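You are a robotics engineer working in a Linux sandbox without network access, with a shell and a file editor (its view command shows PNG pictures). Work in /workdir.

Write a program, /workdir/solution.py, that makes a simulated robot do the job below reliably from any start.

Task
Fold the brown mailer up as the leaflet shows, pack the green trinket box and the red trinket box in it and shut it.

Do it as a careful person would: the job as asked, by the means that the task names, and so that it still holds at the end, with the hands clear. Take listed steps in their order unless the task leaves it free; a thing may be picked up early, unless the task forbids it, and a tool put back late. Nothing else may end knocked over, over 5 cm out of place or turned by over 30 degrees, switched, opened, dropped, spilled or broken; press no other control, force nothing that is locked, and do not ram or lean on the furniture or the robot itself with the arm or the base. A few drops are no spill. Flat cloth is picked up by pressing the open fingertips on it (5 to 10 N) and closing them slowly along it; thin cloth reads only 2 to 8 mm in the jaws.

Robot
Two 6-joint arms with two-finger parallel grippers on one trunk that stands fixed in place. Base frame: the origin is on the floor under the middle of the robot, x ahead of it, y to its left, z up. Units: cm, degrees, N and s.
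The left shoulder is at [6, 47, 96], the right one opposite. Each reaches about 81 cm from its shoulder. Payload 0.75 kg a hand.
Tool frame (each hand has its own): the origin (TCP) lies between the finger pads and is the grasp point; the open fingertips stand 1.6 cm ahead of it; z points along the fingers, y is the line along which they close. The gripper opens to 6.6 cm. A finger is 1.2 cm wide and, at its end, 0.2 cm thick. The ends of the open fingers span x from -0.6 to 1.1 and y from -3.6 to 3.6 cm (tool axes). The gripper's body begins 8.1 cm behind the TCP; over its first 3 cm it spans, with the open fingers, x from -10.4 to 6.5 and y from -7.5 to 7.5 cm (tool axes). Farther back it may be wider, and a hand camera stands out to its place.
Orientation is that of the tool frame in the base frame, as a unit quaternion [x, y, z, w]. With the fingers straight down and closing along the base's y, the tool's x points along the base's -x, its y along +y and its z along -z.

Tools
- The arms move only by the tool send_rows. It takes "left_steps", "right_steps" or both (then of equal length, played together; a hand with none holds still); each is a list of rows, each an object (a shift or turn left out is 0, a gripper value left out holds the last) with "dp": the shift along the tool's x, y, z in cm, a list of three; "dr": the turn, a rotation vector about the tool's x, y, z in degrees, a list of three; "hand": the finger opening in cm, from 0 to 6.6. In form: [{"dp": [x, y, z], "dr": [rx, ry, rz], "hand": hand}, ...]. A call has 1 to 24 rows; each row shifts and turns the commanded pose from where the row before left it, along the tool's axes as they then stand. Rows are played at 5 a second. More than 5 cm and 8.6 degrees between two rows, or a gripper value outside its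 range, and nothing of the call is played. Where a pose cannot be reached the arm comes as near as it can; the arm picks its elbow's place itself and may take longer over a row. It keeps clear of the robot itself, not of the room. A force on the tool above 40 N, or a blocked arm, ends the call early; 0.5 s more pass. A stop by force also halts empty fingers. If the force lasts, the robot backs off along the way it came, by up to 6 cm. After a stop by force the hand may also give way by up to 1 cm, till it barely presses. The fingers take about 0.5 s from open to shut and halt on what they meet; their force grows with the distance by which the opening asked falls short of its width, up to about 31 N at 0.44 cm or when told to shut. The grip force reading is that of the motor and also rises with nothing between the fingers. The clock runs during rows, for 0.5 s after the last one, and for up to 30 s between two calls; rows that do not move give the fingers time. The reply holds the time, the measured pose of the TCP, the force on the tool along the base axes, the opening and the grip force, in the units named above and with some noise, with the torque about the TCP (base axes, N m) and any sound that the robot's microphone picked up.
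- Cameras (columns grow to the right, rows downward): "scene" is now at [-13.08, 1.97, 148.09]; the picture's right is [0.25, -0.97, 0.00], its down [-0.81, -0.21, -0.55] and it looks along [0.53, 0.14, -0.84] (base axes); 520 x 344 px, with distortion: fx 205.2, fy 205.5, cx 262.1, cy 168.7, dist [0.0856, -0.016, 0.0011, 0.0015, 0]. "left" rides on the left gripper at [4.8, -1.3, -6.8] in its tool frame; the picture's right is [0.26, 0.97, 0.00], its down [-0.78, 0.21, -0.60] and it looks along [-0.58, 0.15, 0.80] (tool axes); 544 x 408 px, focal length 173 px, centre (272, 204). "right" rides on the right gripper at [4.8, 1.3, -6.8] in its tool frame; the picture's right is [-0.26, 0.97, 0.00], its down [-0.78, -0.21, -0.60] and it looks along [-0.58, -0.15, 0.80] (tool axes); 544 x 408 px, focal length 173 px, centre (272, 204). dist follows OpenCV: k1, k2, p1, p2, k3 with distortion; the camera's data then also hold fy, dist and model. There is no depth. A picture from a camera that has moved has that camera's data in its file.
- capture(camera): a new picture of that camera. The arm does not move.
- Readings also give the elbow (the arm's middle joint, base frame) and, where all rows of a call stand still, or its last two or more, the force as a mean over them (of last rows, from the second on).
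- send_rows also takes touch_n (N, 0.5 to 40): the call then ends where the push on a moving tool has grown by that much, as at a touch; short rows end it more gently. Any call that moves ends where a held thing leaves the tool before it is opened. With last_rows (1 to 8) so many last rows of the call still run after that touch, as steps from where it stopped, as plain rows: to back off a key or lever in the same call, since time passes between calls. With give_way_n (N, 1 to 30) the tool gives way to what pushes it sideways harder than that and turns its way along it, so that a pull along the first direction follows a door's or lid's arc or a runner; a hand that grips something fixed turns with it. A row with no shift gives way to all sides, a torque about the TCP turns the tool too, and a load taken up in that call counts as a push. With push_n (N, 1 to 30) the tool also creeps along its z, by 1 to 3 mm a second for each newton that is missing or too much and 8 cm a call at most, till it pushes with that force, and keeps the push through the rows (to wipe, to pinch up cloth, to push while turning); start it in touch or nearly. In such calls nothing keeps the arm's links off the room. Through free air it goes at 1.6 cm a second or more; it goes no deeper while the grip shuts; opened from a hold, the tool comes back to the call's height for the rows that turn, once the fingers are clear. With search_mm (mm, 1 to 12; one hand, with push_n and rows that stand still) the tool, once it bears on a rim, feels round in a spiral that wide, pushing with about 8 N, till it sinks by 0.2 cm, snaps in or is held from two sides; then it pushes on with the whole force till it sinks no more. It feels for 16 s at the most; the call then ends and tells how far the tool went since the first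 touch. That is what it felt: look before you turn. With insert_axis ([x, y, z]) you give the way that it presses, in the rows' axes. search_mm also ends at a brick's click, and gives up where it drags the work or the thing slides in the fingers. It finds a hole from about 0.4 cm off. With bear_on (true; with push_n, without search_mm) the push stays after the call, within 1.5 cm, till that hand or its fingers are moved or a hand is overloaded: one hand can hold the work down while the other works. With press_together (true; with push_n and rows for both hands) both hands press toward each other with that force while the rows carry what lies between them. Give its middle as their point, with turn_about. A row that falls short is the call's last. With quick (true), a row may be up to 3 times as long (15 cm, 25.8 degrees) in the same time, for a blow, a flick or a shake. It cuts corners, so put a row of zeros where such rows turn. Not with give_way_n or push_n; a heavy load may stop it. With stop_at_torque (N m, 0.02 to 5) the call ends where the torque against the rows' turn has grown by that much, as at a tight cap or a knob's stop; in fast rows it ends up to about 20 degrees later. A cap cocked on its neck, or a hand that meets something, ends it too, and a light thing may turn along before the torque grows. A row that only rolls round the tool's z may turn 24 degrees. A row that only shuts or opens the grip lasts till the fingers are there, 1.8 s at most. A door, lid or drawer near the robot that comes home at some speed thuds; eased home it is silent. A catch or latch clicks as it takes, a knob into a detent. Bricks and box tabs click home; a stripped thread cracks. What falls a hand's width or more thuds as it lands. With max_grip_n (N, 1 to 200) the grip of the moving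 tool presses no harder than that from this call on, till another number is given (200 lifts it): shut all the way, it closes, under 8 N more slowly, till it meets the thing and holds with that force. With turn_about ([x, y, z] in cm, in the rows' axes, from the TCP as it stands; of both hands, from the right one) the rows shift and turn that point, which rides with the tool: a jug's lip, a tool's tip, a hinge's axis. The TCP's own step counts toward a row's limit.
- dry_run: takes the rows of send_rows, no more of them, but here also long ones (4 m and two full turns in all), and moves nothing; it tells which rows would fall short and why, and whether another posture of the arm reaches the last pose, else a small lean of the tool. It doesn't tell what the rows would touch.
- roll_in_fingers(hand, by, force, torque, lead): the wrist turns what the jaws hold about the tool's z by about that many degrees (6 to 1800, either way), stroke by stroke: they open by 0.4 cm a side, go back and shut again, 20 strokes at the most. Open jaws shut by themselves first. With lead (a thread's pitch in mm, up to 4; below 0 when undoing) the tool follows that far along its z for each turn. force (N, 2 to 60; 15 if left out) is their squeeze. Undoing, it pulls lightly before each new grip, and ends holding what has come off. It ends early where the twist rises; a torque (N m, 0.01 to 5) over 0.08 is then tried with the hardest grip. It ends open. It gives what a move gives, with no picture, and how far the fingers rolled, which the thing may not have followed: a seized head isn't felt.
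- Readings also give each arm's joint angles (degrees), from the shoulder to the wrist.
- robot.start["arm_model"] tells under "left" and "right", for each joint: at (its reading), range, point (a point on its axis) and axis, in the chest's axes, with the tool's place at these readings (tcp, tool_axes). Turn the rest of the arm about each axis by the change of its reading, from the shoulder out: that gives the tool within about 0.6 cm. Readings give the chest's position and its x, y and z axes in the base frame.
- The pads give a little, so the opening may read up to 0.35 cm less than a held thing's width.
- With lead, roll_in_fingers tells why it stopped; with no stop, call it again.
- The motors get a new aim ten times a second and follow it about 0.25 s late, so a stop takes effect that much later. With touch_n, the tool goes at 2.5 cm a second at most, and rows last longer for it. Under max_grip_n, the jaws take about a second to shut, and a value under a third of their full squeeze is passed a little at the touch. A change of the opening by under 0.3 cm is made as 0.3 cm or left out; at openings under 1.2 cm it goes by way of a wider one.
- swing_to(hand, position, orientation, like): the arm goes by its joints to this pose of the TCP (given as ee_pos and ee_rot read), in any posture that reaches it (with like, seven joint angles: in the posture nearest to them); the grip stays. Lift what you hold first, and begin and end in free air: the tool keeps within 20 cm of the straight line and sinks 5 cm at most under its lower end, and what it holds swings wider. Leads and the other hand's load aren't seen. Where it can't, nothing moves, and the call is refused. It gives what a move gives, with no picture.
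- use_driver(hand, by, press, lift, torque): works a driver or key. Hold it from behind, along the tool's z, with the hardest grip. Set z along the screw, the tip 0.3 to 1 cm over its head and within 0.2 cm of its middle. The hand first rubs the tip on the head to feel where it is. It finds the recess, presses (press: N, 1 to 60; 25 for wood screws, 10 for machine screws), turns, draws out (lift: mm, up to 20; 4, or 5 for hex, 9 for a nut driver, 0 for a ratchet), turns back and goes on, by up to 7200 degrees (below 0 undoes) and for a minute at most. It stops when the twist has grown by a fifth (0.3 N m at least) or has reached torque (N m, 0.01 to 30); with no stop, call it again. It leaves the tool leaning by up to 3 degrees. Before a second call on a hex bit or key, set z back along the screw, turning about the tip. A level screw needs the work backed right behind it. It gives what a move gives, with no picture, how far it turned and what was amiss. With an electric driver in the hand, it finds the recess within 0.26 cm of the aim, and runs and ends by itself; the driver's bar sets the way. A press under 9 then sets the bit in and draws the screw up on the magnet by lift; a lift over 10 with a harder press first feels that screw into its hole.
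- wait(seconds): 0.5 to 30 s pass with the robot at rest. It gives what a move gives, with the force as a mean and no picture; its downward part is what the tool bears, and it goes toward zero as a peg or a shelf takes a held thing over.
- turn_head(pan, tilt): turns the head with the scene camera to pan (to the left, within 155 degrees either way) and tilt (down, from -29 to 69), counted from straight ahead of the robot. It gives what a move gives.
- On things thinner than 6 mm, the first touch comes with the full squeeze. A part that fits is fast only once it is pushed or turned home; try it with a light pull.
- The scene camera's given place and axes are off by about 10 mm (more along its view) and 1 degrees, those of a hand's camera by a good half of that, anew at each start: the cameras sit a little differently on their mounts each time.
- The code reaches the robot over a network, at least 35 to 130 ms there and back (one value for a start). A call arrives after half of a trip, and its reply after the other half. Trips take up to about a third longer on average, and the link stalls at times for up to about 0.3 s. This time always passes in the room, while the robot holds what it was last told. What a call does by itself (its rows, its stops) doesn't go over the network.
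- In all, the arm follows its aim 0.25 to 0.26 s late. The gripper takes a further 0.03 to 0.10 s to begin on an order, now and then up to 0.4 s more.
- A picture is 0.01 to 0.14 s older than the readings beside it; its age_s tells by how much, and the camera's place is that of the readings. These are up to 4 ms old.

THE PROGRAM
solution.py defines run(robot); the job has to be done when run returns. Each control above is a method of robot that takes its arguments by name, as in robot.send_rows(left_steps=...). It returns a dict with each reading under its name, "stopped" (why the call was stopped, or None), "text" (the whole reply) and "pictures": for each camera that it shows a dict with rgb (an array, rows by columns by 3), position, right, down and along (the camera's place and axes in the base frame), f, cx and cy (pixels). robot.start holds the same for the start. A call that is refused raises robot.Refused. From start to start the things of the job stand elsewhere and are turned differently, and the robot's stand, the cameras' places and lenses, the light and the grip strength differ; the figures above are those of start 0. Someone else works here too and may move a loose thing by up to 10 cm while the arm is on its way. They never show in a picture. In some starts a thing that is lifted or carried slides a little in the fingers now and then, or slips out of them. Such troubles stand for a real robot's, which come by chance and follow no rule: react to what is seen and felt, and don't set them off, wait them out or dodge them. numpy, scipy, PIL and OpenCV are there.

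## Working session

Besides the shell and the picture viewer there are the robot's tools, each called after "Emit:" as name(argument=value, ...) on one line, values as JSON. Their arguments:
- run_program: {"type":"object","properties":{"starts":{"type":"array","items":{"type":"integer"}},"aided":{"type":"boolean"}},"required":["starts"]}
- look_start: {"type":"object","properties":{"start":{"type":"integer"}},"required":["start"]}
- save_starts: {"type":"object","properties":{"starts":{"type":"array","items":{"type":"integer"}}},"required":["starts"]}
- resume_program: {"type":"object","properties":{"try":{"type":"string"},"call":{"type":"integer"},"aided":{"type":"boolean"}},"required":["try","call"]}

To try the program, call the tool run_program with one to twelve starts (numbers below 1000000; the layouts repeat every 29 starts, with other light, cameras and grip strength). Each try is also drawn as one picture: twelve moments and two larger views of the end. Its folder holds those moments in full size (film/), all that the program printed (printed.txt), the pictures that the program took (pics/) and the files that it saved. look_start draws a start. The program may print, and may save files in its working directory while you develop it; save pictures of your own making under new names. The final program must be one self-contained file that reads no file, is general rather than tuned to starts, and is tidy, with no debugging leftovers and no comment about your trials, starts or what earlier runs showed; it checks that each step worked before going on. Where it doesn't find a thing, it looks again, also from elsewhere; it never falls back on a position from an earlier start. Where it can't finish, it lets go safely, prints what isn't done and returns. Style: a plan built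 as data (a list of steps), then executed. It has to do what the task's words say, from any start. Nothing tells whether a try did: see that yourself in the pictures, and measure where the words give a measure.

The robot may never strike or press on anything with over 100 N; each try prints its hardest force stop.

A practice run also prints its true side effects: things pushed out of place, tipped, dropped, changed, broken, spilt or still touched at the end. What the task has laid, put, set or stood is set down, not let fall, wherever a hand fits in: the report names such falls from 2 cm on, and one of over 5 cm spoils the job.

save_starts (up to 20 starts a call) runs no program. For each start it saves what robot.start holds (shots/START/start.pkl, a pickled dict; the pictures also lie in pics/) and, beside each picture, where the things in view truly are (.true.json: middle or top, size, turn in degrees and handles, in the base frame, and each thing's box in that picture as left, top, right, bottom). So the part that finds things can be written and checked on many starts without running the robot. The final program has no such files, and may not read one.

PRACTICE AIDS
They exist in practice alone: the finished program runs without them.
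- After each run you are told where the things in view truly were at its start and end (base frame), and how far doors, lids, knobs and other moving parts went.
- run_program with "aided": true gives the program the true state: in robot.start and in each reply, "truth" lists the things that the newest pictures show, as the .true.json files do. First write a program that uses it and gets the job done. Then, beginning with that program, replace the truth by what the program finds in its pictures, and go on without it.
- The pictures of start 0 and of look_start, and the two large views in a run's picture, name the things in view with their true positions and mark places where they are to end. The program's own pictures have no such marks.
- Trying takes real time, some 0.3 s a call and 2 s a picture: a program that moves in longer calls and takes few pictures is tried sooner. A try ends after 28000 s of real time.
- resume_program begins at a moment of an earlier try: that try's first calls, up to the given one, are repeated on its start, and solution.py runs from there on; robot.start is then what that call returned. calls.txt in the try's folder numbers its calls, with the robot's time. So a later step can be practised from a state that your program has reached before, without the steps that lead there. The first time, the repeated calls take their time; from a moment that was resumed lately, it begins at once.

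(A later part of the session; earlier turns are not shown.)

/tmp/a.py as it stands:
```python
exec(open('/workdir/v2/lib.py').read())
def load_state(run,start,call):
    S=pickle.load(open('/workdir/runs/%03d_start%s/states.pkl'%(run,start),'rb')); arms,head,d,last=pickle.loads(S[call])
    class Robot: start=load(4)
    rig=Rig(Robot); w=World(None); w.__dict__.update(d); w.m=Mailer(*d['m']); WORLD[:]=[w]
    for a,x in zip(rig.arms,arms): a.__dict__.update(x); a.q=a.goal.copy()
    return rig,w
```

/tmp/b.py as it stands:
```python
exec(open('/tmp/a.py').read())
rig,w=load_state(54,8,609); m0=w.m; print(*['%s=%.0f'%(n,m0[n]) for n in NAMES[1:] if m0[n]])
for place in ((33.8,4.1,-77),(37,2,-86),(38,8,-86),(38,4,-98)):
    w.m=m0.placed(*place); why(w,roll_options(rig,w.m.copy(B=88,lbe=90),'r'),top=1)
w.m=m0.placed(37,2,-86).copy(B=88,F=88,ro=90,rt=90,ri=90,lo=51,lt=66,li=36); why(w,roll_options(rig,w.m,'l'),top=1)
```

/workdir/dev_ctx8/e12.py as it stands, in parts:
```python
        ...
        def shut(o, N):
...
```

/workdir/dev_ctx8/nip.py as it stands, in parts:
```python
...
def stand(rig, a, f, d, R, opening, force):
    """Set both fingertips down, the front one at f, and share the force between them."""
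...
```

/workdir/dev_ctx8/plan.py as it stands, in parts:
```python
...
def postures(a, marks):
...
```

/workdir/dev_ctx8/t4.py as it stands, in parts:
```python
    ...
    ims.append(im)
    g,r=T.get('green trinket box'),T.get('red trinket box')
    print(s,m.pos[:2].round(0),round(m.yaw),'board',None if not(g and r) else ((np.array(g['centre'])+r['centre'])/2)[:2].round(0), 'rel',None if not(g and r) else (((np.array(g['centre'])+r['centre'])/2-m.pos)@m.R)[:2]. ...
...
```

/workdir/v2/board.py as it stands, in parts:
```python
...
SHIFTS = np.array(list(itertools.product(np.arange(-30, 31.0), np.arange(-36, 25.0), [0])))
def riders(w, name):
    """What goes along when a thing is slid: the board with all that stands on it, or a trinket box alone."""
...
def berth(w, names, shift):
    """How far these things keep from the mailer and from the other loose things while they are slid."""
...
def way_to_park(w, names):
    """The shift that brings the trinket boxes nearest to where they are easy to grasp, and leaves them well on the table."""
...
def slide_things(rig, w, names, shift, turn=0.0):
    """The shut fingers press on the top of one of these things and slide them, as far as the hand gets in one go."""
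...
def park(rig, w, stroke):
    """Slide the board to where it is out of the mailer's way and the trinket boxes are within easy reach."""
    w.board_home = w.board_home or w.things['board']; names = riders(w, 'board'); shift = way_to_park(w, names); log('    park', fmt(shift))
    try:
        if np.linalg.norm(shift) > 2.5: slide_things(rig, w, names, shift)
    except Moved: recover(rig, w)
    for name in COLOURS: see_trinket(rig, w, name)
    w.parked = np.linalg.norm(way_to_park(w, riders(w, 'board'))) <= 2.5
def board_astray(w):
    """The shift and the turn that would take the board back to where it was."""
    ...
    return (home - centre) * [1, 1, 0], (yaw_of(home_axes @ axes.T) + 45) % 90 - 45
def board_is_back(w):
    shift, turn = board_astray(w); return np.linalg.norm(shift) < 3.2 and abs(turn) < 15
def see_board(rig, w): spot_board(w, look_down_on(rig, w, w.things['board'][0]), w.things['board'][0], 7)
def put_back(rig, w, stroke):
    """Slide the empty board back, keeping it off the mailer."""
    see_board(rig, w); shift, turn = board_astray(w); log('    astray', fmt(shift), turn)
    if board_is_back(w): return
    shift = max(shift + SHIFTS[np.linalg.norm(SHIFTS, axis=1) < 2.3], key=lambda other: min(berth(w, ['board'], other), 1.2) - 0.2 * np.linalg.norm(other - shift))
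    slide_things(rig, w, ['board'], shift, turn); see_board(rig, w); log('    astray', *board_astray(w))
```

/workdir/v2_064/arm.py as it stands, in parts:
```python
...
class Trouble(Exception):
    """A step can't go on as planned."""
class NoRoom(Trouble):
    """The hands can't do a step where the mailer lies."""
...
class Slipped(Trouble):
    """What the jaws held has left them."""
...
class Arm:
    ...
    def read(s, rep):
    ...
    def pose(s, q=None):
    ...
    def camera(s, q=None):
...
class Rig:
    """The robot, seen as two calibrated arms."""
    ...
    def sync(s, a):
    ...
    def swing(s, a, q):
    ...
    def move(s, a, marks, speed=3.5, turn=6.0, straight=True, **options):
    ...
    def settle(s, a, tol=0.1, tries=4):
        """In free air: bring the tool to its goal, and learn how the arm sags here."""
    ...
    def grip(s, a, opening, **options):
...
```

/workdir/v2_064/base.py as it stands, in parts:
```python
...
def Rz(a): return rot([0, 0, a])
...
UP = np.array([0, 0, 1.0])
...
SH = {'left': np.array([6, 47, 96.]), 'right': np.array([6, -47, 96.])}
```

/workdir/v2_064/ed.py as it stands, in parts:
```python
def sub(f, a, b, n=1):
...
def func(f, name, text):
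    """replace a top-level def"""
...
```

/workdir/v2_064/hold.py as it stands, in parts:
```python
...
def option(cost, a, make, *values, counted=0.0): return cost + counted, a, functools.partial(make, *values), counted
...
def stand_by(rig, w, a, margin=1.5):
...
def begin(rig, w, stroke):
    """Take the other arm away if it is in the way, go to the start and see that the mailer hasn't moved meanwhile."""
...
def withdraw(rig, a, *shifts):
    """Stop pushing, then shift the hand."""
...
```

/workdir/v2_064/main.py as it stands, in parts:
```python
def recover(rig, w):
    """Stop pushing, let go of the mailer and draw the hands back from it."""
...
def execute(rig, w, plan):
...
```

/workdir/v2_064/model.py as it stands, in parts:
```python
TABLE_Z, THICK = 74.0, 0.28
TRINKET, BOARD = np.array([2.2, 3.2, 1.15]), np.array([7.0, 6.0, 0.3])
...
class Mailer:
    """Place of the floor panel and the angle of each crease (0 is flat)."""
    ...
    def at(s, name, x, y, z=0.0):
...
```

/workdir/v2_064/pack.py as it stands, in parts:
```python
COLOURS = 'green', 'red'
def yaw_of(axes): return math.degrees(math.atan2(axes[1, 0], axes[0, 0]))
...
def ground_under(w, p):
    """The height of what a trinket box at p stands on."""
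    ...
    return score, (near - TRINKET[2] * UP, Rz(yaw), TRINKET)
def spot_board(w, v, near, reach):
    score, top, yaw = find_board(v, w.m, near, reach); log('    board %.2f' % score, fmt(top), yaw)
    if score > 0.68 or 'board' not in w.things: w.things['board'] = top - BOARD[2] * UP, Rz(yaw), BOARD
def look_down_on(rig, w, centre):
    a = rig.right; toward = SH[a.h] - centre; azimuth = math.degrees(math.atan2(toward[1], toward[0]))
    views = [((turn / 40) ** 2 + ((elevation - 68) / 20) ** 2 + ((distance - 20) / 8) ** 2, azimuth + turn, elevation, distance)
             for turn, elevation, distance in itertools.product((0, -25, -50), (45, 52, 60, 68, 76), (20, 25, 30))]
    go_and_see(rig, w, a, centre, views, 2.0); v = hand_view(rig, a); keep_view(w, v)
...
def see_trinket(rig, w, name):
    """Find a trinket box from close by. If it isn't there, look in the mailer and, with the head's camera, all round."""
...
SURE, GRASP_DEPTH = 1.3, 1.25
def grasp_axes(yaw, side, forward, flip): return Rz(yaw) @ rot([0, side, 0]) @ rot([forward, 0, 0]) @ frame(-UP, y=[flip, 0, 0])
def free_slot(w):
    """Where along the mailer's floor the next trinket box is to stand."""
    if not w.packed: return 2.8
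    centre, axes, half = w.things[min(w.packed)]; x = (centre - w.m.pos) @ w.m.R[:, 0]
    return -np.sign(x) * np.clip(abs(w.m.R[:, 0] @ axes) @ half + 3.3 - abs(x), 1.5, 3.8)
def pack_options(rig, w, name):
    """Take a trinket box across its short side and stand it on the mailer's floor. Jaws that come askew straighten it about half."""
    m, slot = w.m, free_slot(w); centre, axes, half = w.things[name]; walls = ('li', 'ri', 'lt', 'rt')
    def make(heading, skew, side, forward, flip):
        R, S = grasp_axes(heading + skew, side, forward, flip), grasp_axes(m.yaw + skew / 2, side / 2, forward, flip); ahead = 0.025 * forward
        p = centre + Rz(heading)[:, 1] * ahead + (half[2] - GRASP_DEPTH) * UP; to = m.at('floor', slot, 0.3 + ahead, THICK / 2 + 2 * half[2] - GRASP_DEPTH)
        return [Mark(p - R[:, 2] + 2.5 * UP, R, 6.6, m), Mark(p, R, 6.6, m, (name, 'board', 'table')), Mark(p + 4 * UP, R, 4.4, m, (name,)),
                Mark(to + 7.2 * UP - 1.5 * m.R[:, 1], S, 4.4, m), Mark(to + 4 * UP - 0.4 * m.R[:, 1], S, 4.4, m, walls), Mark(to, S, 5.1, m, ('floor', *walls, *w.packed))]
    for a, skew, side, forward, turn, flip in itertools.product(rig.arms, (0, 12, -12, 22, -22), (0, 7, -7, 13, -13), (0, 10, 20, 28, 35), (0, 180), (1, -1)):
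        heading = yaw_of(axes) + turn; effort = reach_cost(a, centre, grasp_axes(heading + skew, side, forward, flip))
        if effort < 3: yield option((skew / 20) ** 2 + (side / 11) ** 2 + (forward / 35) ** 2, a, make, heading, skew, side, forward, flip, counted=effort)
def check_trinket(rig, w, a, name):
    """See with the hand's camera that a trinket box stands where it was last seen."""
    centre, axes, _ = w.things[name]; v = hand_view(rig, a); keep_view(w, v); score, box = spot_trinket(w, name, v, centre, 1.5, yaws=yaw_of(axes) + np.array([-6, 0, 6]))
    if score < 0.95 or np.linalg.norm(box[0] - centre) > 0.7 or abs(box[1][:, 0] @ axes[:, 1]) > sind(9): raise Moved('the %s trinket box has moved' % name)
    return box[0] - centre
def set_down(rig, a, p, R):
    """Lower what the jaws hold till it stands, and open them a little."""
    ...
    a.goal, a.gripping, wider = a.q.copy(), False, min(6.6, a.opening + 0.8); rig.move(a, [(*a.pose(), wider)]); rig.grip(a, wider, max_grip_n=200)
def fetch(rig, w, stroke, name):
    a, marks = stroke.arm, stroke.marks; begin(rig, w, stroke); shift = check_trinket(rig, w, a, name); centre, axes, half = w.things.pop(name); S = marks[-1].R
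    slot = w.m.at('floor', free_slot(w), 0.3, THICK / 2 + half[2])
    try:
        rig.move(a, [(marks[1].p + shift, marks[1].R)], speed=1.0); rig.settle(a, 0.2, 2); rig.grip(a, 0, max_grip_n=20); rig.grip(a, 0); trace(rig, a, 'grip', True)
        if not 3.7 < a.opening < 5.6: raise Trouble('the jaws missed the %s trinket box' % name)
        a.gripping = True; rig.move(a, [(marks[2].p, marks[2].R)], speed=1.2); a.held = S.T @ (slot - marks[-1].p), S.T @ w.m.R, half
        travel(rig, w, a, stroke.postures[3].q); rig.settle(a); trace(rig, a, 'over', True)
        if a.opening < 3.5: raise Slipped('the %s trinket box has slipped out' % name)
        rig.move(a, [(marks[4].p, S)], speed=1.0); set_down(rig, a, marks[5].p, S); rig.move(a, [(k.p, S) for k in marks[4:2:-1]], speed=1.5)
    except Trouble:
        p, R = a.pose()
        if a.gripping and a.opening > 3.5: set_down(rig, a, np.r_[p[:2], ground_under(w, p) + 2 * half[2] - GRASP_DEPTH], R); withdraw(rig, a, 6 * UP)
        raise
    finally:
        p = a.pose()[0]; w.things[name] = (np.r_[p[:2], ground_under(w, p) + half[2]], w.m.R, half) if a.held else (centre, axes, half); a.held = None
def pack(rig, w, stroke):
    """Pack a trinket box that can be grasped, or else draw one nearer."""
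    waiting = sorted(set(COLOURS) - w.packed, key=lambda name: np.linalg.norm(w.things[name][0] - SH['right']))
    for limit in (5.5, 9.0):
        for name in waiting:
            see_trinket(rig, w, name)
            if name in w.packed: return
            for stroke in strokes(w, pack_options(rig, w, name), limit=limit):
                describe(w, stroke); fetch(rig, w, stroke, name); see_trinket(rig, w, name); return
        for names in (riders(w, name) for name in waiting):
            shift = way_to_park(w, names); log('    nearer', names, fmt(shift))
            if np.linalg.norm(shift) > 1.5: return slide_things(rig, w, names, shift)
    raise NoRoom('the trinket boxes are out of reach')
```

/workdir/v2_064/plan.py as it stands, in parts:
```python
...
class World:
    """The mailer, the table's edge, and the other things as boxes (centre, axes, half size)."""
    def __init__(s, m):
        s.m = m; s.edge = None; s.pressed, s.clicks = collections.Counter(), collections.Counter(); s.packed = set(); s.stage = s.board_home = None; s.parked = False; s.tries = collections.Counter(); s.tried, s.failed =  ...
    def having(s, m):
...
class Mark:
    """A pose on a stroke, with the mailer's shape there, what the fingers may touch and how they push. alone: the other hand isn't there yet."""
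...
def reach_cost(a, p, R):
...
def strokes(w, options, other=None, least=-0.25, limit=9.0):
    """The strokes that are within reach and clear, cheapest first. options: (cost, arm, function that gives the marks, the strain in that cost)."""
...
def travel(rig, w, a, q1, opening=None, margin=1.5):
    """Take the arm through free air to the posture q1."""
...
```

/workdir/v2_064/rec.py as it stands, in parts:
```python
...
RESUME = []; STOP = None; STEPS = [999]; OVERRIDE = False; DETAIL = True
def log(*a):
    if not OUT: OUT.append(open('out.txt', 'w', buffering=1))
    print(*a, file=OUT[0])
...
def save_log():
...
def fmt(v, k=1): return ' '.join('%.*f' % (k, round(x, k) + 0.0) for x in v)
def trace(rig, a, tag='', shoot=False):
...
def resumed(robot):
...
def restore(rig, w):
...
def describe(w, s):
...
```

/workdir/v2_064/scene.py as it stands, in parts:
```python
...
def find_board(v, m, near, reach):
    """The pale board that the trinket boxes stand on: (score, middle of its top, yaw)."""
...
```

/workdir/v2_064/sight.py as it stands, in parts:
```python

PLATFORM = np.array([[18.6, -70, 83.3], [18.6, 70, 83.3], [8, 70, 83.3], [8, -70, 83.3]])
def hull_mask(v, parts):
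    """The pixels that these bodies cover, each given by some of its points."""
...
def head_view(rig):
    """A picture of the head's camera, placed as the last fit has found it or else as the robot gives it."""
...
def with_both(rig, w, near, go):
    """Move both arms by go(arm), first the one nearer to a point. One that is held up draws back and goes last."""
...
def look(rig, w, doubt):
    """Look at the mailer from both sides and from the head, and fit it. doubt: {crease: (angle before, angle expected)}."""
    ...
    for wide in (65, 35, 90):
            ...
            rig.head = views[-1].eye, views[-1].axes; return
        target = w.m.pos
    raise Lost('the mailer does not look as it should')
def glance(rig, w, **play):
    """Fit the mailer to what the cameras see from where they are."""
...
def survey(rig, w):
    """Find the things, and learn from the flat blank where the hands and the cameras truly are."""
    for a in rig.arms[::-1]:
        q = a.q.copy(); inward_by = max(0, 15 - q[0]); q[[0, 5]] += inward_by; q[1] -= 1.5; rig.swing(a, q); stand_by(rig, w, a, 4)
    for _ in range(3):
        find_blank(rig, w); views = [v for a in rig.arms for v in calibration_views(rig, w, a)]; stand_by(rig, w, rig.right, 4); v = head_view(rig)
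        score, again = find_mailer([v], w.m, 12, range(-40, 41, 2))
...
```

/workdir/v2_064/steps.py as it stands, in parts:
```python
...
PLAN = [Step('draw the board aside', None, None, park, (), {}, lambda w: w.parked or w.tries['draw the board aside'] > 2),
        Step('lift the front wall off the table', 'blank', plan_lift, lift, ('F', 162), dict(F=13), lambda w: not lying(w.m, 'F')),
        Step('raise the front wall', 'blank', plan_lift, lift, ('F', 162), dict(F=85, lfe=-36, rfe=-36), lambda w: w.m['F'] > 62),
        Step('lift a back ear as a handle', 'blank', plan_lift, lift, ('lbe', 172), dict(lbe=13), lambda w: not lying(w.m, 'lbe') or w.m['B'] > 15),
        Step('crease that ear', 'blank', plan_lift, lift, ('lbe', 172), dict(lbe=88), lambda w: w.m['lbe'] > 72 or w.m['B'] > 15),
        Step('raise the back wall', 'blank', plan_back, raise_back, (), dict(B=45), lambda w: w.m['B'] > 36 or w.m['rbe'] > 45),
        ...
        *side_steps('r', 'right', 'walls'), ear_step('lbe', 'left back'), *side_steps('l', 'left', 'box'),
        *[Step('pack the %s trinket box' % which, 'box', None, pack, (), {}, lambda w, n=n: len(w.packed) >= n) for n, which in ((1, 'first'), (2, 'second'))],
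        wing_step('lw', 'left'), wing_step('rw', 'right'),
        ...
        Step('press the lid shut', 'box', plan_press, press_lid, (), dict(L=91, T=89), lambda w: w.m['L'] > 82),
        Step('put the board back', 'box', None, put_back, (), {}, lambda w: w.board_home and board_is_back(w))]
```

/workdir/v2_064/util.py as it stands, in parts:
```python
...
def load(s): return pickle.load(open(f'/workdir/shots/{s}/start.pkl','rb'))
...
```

```bash
cd /workdir; python3 - <<'E'
exec(open('/workdir/v2/ed.py').read())
sub('board',"    except Moved: recover(rig, w)\n","    except Trouble as trouble: log('  TROUBLE', trouble); recover(rig, w)\n")
sub('board',"def see_board(rig, w): spot_board(w, look_down_on(rig, w, w.things['board'][0]), w.things['board'][0], 7)\n",'''def see_board(rig, w):
    """Find the board from close by. If it isn't there, look all round with the head's camera."""
    near = w.things['board'][0]
    for _ in range(3):
        if spot_board(w, look_down_on(rig, w, near), near, 7): return
        for a in rig.arms: stand_by(rig, w, a)
        near = find_board(head_view(rig), w.m, w.things['board'][0], 28)[1]
    raise Trouble('the board is nowhere to be seen')
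''')
func('board','put_back','''
def put_back(rig, w, stroke):
    """Slide the board back, keeping it off the mailer."""
    see_board(rig, w); shift, turn = board_astray(w); names = riders(w, 'board'); log('    astray', fmt(shift), turn)
    if board_is_back(w): return
    shift = max(shift + SHIFTS[np.linalg.norm(SHIFTS, axis=1) < 2.3], key=lambda other: min(berth(w, names, other), 1.2) - 0.2 * np.linalg.norm(other - shift))
    try: slide_things(rig, w, names, shift, turn)
    except Trouble as trouble: log('  TROUBLE', trouble); recover(rig, w)
    see_board(rig, w); log('    astray', *board_astray(w))
''')
func('sight','spot_board','''
def spot_board(w, v, near, reach):
    """Whether a view shows the board near a place."""
    score, top, yaw = find_board(v, w.m, near, reach); log('    board %.2f' % score, fmt(top), yaw); seen = score > (0.68 if w.packed != set(COLOURS) else 0.8)
    if seen or 'board' not in w.things: w.things['board'] = top - BOARD[2] * UP, Rz(yaw), BOARD
    return seen
''')
sub('sight',"PLATFORM = np.array([[18.6, -70, 83.3], [18.6, 70, 83.3], [8, 70, 83.3], [8, -70, 83.3]])\n","")
E
grep -h '    board' runs/06[24]_*/out.txt | awk '{printf "%.1f\n",$2}' | sort | uniq -c | tr '\n' ';'; echo; for d in runs/06[24]_*; do awk '/## put the board/{f=1} f&&/    board/{printf "%s ",$2}' $d/out.txt; done; echo; grep -h 'trinket [gr]' runs/064_start48/out.txt runs/064_start36/out.txt | cut -c1-120 | head -40
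```

```text
      1 0.0;      1 0.5;      4 0.6;     14 0.7;     22 0.8;     45 0.9;     40 1.0;     44 1.1;     19 1.2;     25 1.3;     23 1.4;      3 1.5;      1 1.6;
1.25 1.44 1.45 1.44 0.90 0.88 1.40 1.40 0.96 1.07 1.17 1.47 1.33 1.32 1.23 1.47 1.06 1.17 1.18 1.35 1.23 1.34 0.82 0.93 1.21 1.36 1.24 1.38 1.35 1.36 0.02 1.38 1.64 1.44 1.54 0.65 0.88 0.83 1.32 1.34 1.42 1.29 1.39 
    trinket red 1.87 [48.0 -5.9 75.7] 30 true [48.5 -5.3 75.7] -149
    trinket green 1.66 [54.3 -2.1 75.7] 32 true [54.8 -1.4 75.7] -149
    trinket green 1.70 err [0.0 -0.1 0.0] -0 in mailer [35.5 -19.7 1.6] 66 tilt 0
    trinket red 1.89 err [-0.2 -0.2 0.0] 1 in mailer [32.6 -26.8 1.6] 65 tilt 0
    trinket red 1.89 err [0.2 0.0 0.0] 3 in mailer [27.5 3.9 1.6] -69 tilt 0
    trinket red 1.90 err [0.3 0.0 0.0] 3 in mailer [27.5 3.9 1.6] -69 tilt 0
    trinket red 1.88 err [0.1 -0.1 0.0] 3 in mailer [2.7 0.1 1.3] -1 tilt 0
    trinket green 1.68 err [0.3 0.2 0.0] 1 in mailer [24.4 10.8 1.6] -68 tilt 0
    trinket green 1.63 err [0.4 0.0 0.0] 1 in mailer [24.4 10.8 1.6] -68 tilt 0
    trinket green 1.59 err [0.3 0.1 0.0] -2 in mailer [29.9 9.3 1.6] -49 tilt 0
    trinket green 1.54 err [0.3 0.1 0.0] 2 in mailer [29.9 9.3 1.6] -49 tilt 0
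    trinket green 1.77 err [0.0 0.0 0.0] 3 in mailer [-2.5 0.1 1.3] -1 tilt 0
    trinket red 1.87 [61.8 -16.5 75.7] 130 true [61.1 -16.9 75.7] -50
    trinket green 1.73 [57.1 -10.8 75.7] 130 true [56.3 -11.3 75.7] -50
    trinket green 1.77 err [0.1 0.1 0.0] -1 in mailer [27.0 -4.9 1.6] 7 tilt 0
    trinket red 1.88 err [0.1 0.1 0.0] 1 in mailer [34.3 -3.8 1.6] 7 tilt 0
    trinket green 1.76 err [0.1 0.0 0.0] -1 in mailer [26.9 -7.7 1.6] 7 tilt 0
    trinket red 1.90 err [0.1 0.1 0.0] 1 in mailer [34.2 -6.4 1.6] 7 tilt 0
    trinket green 1.78 err [-0.1 -0.1 0.0] -2 in mailer [23.3 10.2 1.6] 47 tilt 0
    trinket green 0.94 err [-0.2 -0.2 0.0] 0 in mailer [23.3 10.2 1.6] 47 tilt 0
    trinket green 1.77 err [-0.1 -0.1 0.0] -2 in mailer [23.3 10.2 1.6] 47 tilt 0
    trinket green 0.94 err [-0.1 -0.3 0.0] 0 in mailer [23.3 10.2 1.6] 47 tilt 0
    trinket green 1.77 err [-0.1 -0.1 0.0] -2 in mailer [23.3 10.2 1.6] 47 tilt 0
    trinket green 1.75 err [0.0 0.0 0.0] -2 in mailer [23.3 10.2 1.6] 47 tilt 0
    trinket green 1.78 err [0.1 0.1 0.0] 0 in mailer [2.5 -0.3 1.3] -7 tilt 0
    trinket red 1.90 err [0.3 0.2 0.0] 1 in mailer [28.8 15.4 1.6] 46 tilt 0
    trinket red 1.81 err [0.3 0.2 0.0] 1 in mailer [28.8 15.4 1.6] 46 tilt 0
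    trinket red 1.89 err [0.0 0.1 0.0] 2 in mailer [-3.1 0.0 1.3] 11 tilt 0Traceback (most recent call last):
  File "<stdin>", line 22, in <module>
  File "<string>", line 9, in func
AssertionError: ('spot_board', [])
```

```bash
cd /workdir; grep -n 'def spot_board\|def see_trinket\|^PLATFORM\|def find_things' v2/*.py; python3 - <<'E'
exec(open('/workdir/v2/ed.py').read())
func('pack','spot_board','''
def spot_board(w, v, near, reach):
    """Whether a view shows the board near a place."""
    score, top, yaw = find_board(v, w.m, near, reach); log('    board %.2f' % score, fmt(top), yaw); seen = score > (0.5 if np.linalg.norm((top - near)[:2]) < 1.5 else 0.68)
    if seen or 'board' not in w.things: w.things['board'] = top - BOARD[2] * UP, Rz(yaw), BOARD
    return seen
''')
sub('sight',"PLATFORM = np.array([[18.6, -70, 83.3], [18.6, 70, 83.3], [8, 70, 83.3], [8, -70, 83.3]])\n","")
sub('sight',"        target = w.m.pos\n    raise Lost","        target = w.m.pos\n        if wide == 35: spot_board(w, views[-1], w.things['board'][0], 28)\n    raise Lost")
sub('sight',"q[1] -= 1.5; rig.swing(a, q); stand_by(rig, w, a, 4)","q[1] -= 1.5\n        with contextlib.suppress(rig.robot.Refused): rig.swing(a, q)\n        stand_by(rig, w, a, 4)")
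# trinkets
sub('plan',"s.packed = set();","s.packed, s.fallen = set(), set();")
func('pack','free_slot','''
def free_slot(w, name):
    """Where along the mailer's floor a trinket box is to stand."""
    for other in w.packed - {name}:
        centre, axes, half = w.things[other]; x = (centre - w.m.pos) @ w.m.R[:, 0]
        return -np.sign(x) * np.clip(abs(w.m.R[:, 0] @ axes) @ half + 3.3 - abs(x), 1.5, 3.8)
    return 2.8
''')
func('pack','pack_options','''
def pack_options(rig, w, name):
    """Take a trinket box across its short side and stand it on the mailer's floor. Jaws that come askew straighten it about half."""
    m, slot = w.m, free_slot(w, name); centre, axes, half = w.things[name]; walls = ('li', 'ri', 'lt', 'rt'); inside = name in w.packed
    wide, above, touch = (5.4, 7.2, ('floor', *walls, *w.packed)) if inside else (6.6, 3.5, (name, 'board', 'table'))
    def make(heading, skew, side, forward, flip):
        R, S = grasp_axes(heading + skew, side, forward, flip), grasp_axes(m.yaw + skew / 2, side / 2, forward, flip); ahead = 0.025 * forward
        p = centre + Rz(heading)[:, 1] * ahead + (half[2] - GRASP_DEPTH) * UP; to = m.at('floor', slot, 0.3 + ahead, THICK / 2 + 2 * half[2] - GRASP_DEPTH)
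        return [Mark(p - R[:, 2] + (above - 1) * UP, R, wide, m), Mark(p, R, wide, m, touch), Mark(p + (above + 0.5) * UP, R, 4.4, m, (name,)),
                Mark(to + 7.2 * UP - 1.5 * m.R[:, 1], S, 4.4, m), Mark(to + 4 * UP - 0.4 * m.R[:, 1], S, 4.4, m, (*walls, name)), Mark(to, S, 5.1, m, ('floor', *walls, *w.packed))]
    for a, skew, side, forward, turn, flip in itertools.product(rig.arms, (0,) if inside else (0, 12, -12, 22, -22), (0, 7, -7, 13, -13), (0, 10, 20, 28, 35), (0, 180), (1, -1)):
        heading = yaw_of(axes) + turn; effort = reach_cost(a, centre, grasp_axes(heading + skew, side, forward, flip))
        if effort < 3: yield option((skew / 20) ** 2 + (side / 11) ** 2 + (forward / 35) ** 2, a, make, heading, skew, side, forward, flip, counted=effort)
''')
sub('pack',"if score < 0.95 or","if score < 0.8 or")
func('pack','fetch','''
def fetch(rig, w, stroke, name):
    """Carry a trinket box to its place. If the hand is held up on the way, it takes it back."""
    a, marks = stroke.arm, stroke.marks; begin(rig, w, stroke); shift = 0 if name in w.packed else check_trinket(rig, w, a, name); grasp, S = marks[1].p + shift, marks[-1].R
    centre, axes, half = w.things.pop(name); slot = w.m.at('floor', free_slot(w, name), 0.3, THICK / 2 + half[2]); w.packed.discard(name)
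    try:
        rig.move(a, [(grasp, marks[1].R)], speed=1.0); rig.settle(a, 0.2, 2); rig.grip(a, 0, max_grip_n=20); rig.grip(a, 0); trace(rig, a, 'grip', True)
        if not 3.7 < a.opening < 5.6: raise Trouble('the jaws missed the %s trinket box' % name)
        a.gripping = True; w.fallen.add(name); rig.move(a, [(marks[2].p, marks[2].R)], speed=1.2); a.held = S.T @ (slot - marks[-1].p), S.T @ w.m.R, half
        travel(rig, w, a, stroke.postures[3].q); rig.settle(a); trace(rig, a, 'over', True); SABOTAGE(rig, a)
        if a.opening < 3.5: raise Slipped('the %s trinket box has slipped out' % name)
        rig.move(a, [(marks[4].p, S)], speed=1.0); set_down(rig, a, marks[5].p, S); w.fallen.discard(name); rig.move(a, [(k.p, S) for k in marks[4:2:-1]], speed=1.5)
    except Trouble:
        if a.gripping: rig.sync(a); rig.grip(a, 0)
        if a.gripping and a.opening > 3.5:
            withdraw(rig, a, max(0, TABLE_Z + 9 - a.pose()[0][2]) * UP); travel(rig, w, a, stroke.postures[2].q); set_down(rig, a, grasp, marks[1].R); withdraw(rig, a, 6 * UP)
        raise
    finally:
        p = a.pose()[0]; w.things[name] = (np.r_[p[:2], ground_under(w, p) + half[2]], w.m.R, half) if a.held else (centre, axes, half); a.held = None
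''')
func('pack','pack','''
def pack(rig, w, stroke):
    """Pack a trinket box that can be grasped, or else draw one nearer. One that has fallen into the mailer is set in its place, if the jaws fit round it."""
    waiting = sorted(set(COLOURS) - (w.packed - w.fallen), key=lambda name: (name not in w.fallen, np.linalg.norm(w.things[name][0] - SH['right'])))
    for limit in (5.5, 9.0):
        for name in waiting:
            see_trinket(rig, w, name); inside = name in w.packed
            if inside and name not in w.fallen: return
            if inside: w.fallen.discard(name)
            for stroke in strokes(w, pack_options(rig, w, name), limit=limit):
                describe(w, stroke); fetch(rig, w, stroke, name); see_trinket(rig, w, name); return
            if inside: return
        for names in (riders(w, name) for name in waiting):
            shift = way_to_park(w, names); log('    nearer', names, fmt(shift))
            if np.linalg.norm(shift) > 1.5: return slide_things(rig, w, names, shift)
    raise NoRoom('the trinket boxes are out of reach')
''')
sub('steps',"len(w.packed) >= n","len(w.packed - w.fallen) >= n")
sub('rec',"def log(*a):","def SABOTAGE(rig, a): pass\ndef log(*a):")
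func('main','run','''
def give_up(rig, w, trouble):
    """Let go, and leave the board where it was."""
    print('Giving up:', trouble); log('GIVE UP', traceback.format_exc()); recover(rig, w)
    for _ in range(2):
        with contextlib.suppress(Trouble):
            if w.board_home and not board_is_back(w): put_back(rig, w, None)
def run(robot):
    resumed(robot); rig, w = Rig(robot), World(Mailer([40, 10, TABLE_Z + THICK / 2], np.eye(3)))
    try:
        if not restore(rig, w): survey(rig, w); look(rig, w, {})
        execute(rig, w, PLAN)
    except Exception as trouble: give_up(rig, w, trouble)
    finally: save_log()
    with_both(rig, w, w.m.pos, lambda a: stand_by(rig, w, a)); left = [step.what for step in PLAN if not step.done(w)]
    print('Not done: ' + '; '.join(left) if left else 'The mailer is folded, packed and shut.')
''')
E
sed -n 1,40p v2/model.py | cut -c1-220; grep -n 'BOARD\b.*=\|TRINKET\b.*=' v2/*.py | head -3
```

```text
v2/pack.py:14:def spot_board(w, v, near, reach):
v2/pack.py:23:def see_trinket(rig, w, name):
v2/sight.py:2:PLATFORM = np.array([[18.6, -70, 83.3], [18.6, 70, 83.3], [8, 70, 83.3], [8, -70, 83.3]])
v2/sight.py:82:def find_things(w, v):

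TABLE_Z, THICK = 74.0, 0.28
TRINKET, BOARD = np.array([2.2, 3.2, 1.15]), np.array([7.0, 6.0, 0.3])
def _arc(cx, cy, r, a0, a1, n):
    return [(cx + r * math.cos(a), cy + r * math.sin(a)) for a in np.radians(np.linspace(a0, a1, n))]
def _sym(half):
    return half + [(-x, y) for x, y in half[::-1]]
def _panels():
    P = {'floor': (None, None, None, _sym([(8.33, -5.65), (8.33, 5.65)])),
         'F': ('floor', (0, -5.65), (-1, 0), _sym(_arc(0, -10.97, 1.0, 80, 0, 4) + [(8.05, -10.97), (8.05, -5.65)])),
         'B': ('floor', (0, 5.65), (1, 0), _sym([(8.05, 5.65), (8.05, 10.94)])),
         'L': ('B', (0, 10.94), (1, 0), _sym([(7.22, 10.94), (7.22, 21.91)])),
         'T': ('L', (0, 21.91), (1, 0), _sym([(6.72, 21.91)] + _arc(4.85, 24.83, 1.87, 0, 90, 5)))}
    ear = [(8.0, 5.98), (12.9, 5.98), (13.35, 6.4), (13.35, 9.2), (10.8, 10.6), (8.0, 10.75)]
    tab = [(19.57, 1.9), (19.9, 2.05), (19.9, 3.8), (19.57, 3.95), (19.57, 5.08), (14.3, 5.35)]
    for side, s in (('l', -1), ('r', 1)):
        for name, parent, x, poly in (
                ('fe', 'F', 8.0, [(x, -y) for x, y in ear[::-1]]), ('be', 'B', 8.0, ear),
                ('o', 'floor', 8.33, [(8.33, -5.65), (9.0, -5.8), (13.63, -5.8), (13.63, 5.8), (9.0, 5.8), (8.33, 5.65)]),
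                ('t', side + 'o', 13.63, [(13.63, -5.35), (14.3, -5.35), (14.3, 5.35), (13.63, 5.35)]),
                ('i', side + 't', 14.3, [(x, -y) for x, y in tab[::-1]] + tab),
                ('w', 'L', 7.2, [(7.2, 11.2), (8.3, 11.65), (9.5, 12.6), (10.5, 14.0), (11.6, 15.9), (11.6, 19.85), (7.2, 21.3)])):
            P[side + name] = (parent, (s * x, 0), (0, -s), [(s * u, v) for u, v in poly][::s])
    return P
PANELS = _panels()
NAMES = list(PANELS)
IDX = {n: i for i, n in enumerate(NAMES)}
SLOTS = [[(sx * x, sy * y) for x, y in ((7.47, 1.8), (7.47, 4.2), (7.95, 4.2), (7.95, 1.8))][::sx * sy] for sx in (1, -1) for sy in (1, -1)]
LINEAGE = np.zeros((len(NAMES), len(NAMES)), bool)
for _n in NAMES[1:]:
    LINEAGE[IDX[_n]] = LINEAGE[IDX[PANELS[_n][0]]]; LINEAGE[IDX[_n], IDX[_n]] = True
def _rim(step=0.45):
    pts, out, owner = [], [], []
    for k, poly in [(IDX[n], PANELS[n][3]) for n in NAMES] + [(0, s) for s in SLOTS]:
        for a, b in zip(np.array(poly), np.roll(poly, -1, 0)):
            L = np.linalg.norm(b - a); n = int(L / step)
            for i in range(n if L > 0.5 else 0):
                pts.append(a + (b - a) * (i + 0.5) / n); out.append([(b - a)[1] / L, -(b - a)[0] / L]); owner.append(k)
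    pts, out, n = np.array(pts), np.array(out), len(pts)
    face = np.repeat([1.0, -1.0], n)
v2/model.py:3:TRINKET, BOARD = np.array([2.2, 3.2, 1.15]), np.array([7.0, 6.0, 0.3])
```

```bash
cd /workdir; python3 - <<'E'
exec(open('/workdir/v2/ed.py').read())
sub('pack',"if a.gripping: rig.sync(a); rig.grip(a, 0)","if a.gripping: rig.grip(a, 0)")
sub('pack',"(*walls, name))","walls)")
sub('steps',"lambda w: w.board_home and board_is_back(w))","board_is_back)")
func('board','board_is_back','''
def board_is_back(w):
    if not w.board_home: return True
    shift, turn = board_astray(w); return np.linalg.norm(shift) < 3.2 and abs(turn) < 15
''')
sub('main',"if w.board_home and not board_is_back(w)","if not board_is_back(w)")
import json
plan={28:(0,0,0),2:(1,0,0),3:(0,-2.8,0.5),20:(0,3.0,0),8:(1,2.0,0),14:(0,0,-3.0)}
tab=[]
for s,v in plan.items():
    d=json.load(open(f'/workdir/shots/{s}/pics/000_scene.true.json')); c=[t['centre'][:2] for t in d['things'] if t['name']=='red trinket box'][0]; tab.append((c,v))
open('/workdir/v2/x_drop.py','w').write('''
DROP_TABLE = %r; CARRIES = [0]
def SABOTAGE(rig, a):
    first = [t for t in rig.robot.start.get('truth', []) if t['name'] == 'red trinket box']; n = CARRIES[0]; CARRIES[0] += 1
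    for c, (k, dx, dy) in DROP_TABLE:
        if first and np.linalg.norm(np.array(c) - first[0]['centre'][:2]) < 0.3 and k == n:
            p, R = a.pose(); rig.move(a, [(p + WORLD[0].m.R @ [dx, dy, 0], R)]); log('  TROUBLE dropping on purpose', k, dx, dy); rig.grip(a, 6.0); rig.grip(a, 0)
'''%tab)
print(tab)
E
python3 b.py extra=x_drop.py detail=0; cd /tmp && python3 /workdir/undef.py; cat > /tmp/t1.py <<'E'
exec(open('/tmp/a.py').read())
import time
S=pickle.load(open('/workdir/runs/064_start48/states.pkl','rb')); print([k for k in S if k>700])
rig,w=load_state(64,48,773); w.fallen=set(); print(w.packed)
m=w.m
for other in (False,True):
  w.packed={'green'}|({'red'} if other else set()); w.things['red']=(m.at('floor',2.8,0.2,1.3) if other else np.array([55,-20,75.7])),m.R,TRINKET
  for x,y,yaw in ((2.8,-1,0),(0,0,0),(0,-1,25),(-2.8,-1,0),(-3.5,-1.5,15),(-2,0,60),(4.5,0,0)):
    if other and x>-1: continue
    w.things['green']=m.at('floor',x,y,1.3),Rz(m.yaw+yaw),TRINKET; t=time.time()
    s=next(strokes(w,pack_options(rig,w,'green'),limit=5.5),None); print(other,x,y,yaw,s and (s.arm.h,round(s.cost,1),round(s.gap,2)),'%.1f s'%(time.time()-t))
E
python3 /tmp/t1.py
```

```text
[([53.3, -7.0], (0, 0, 0)), ([55.5, -2.9], (1, 0, 0)), ([63.4, -10.2], (0, -2.8, 0.5)), ([59.4, -13.9], (0, 3.0, 0)), ([61.9, -14.8], (1, 2.0, 0)), ([58.6, -11.4], (0, 0, -3.0))]
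unused ['run', 'sys', 'unpack_view', 'overlay', 'why']
[725, 739, 773, 796, 831, 873, 918, 949, 997]
{'red'}
False 2.8 -1 0 ('left', np.float64(2.6), np.float64(-0.01)) 0.3 s
False 0 0 0 ('left', np.float64(2.3), np.float64(0.06)) 0.2 s
False 0 -1 25 ('left', np.float64(3.7), np.float64(-0.14)) 0.2 s
False -2.8 -1 0 ('left', np.float64(2.6), np.float64(-0.01)) 0.2 s
False -3.5 -1.5 15 ('left', np.float64(3.7), np.float64(-0.14)) 0.2 s
False -2 0 60 None 0.2 s
False 4.5 0 0 None 0.2 s
True -2.8 -1 0 ('left', np.float64(2.6), np.float64(-0.01)) 0.2 s
True -3.5 -1.5 15 ('left', np.float64(3.3), np.float64(-0.06)) 0.2 s
True -2 0 60 None 0.1 s
```

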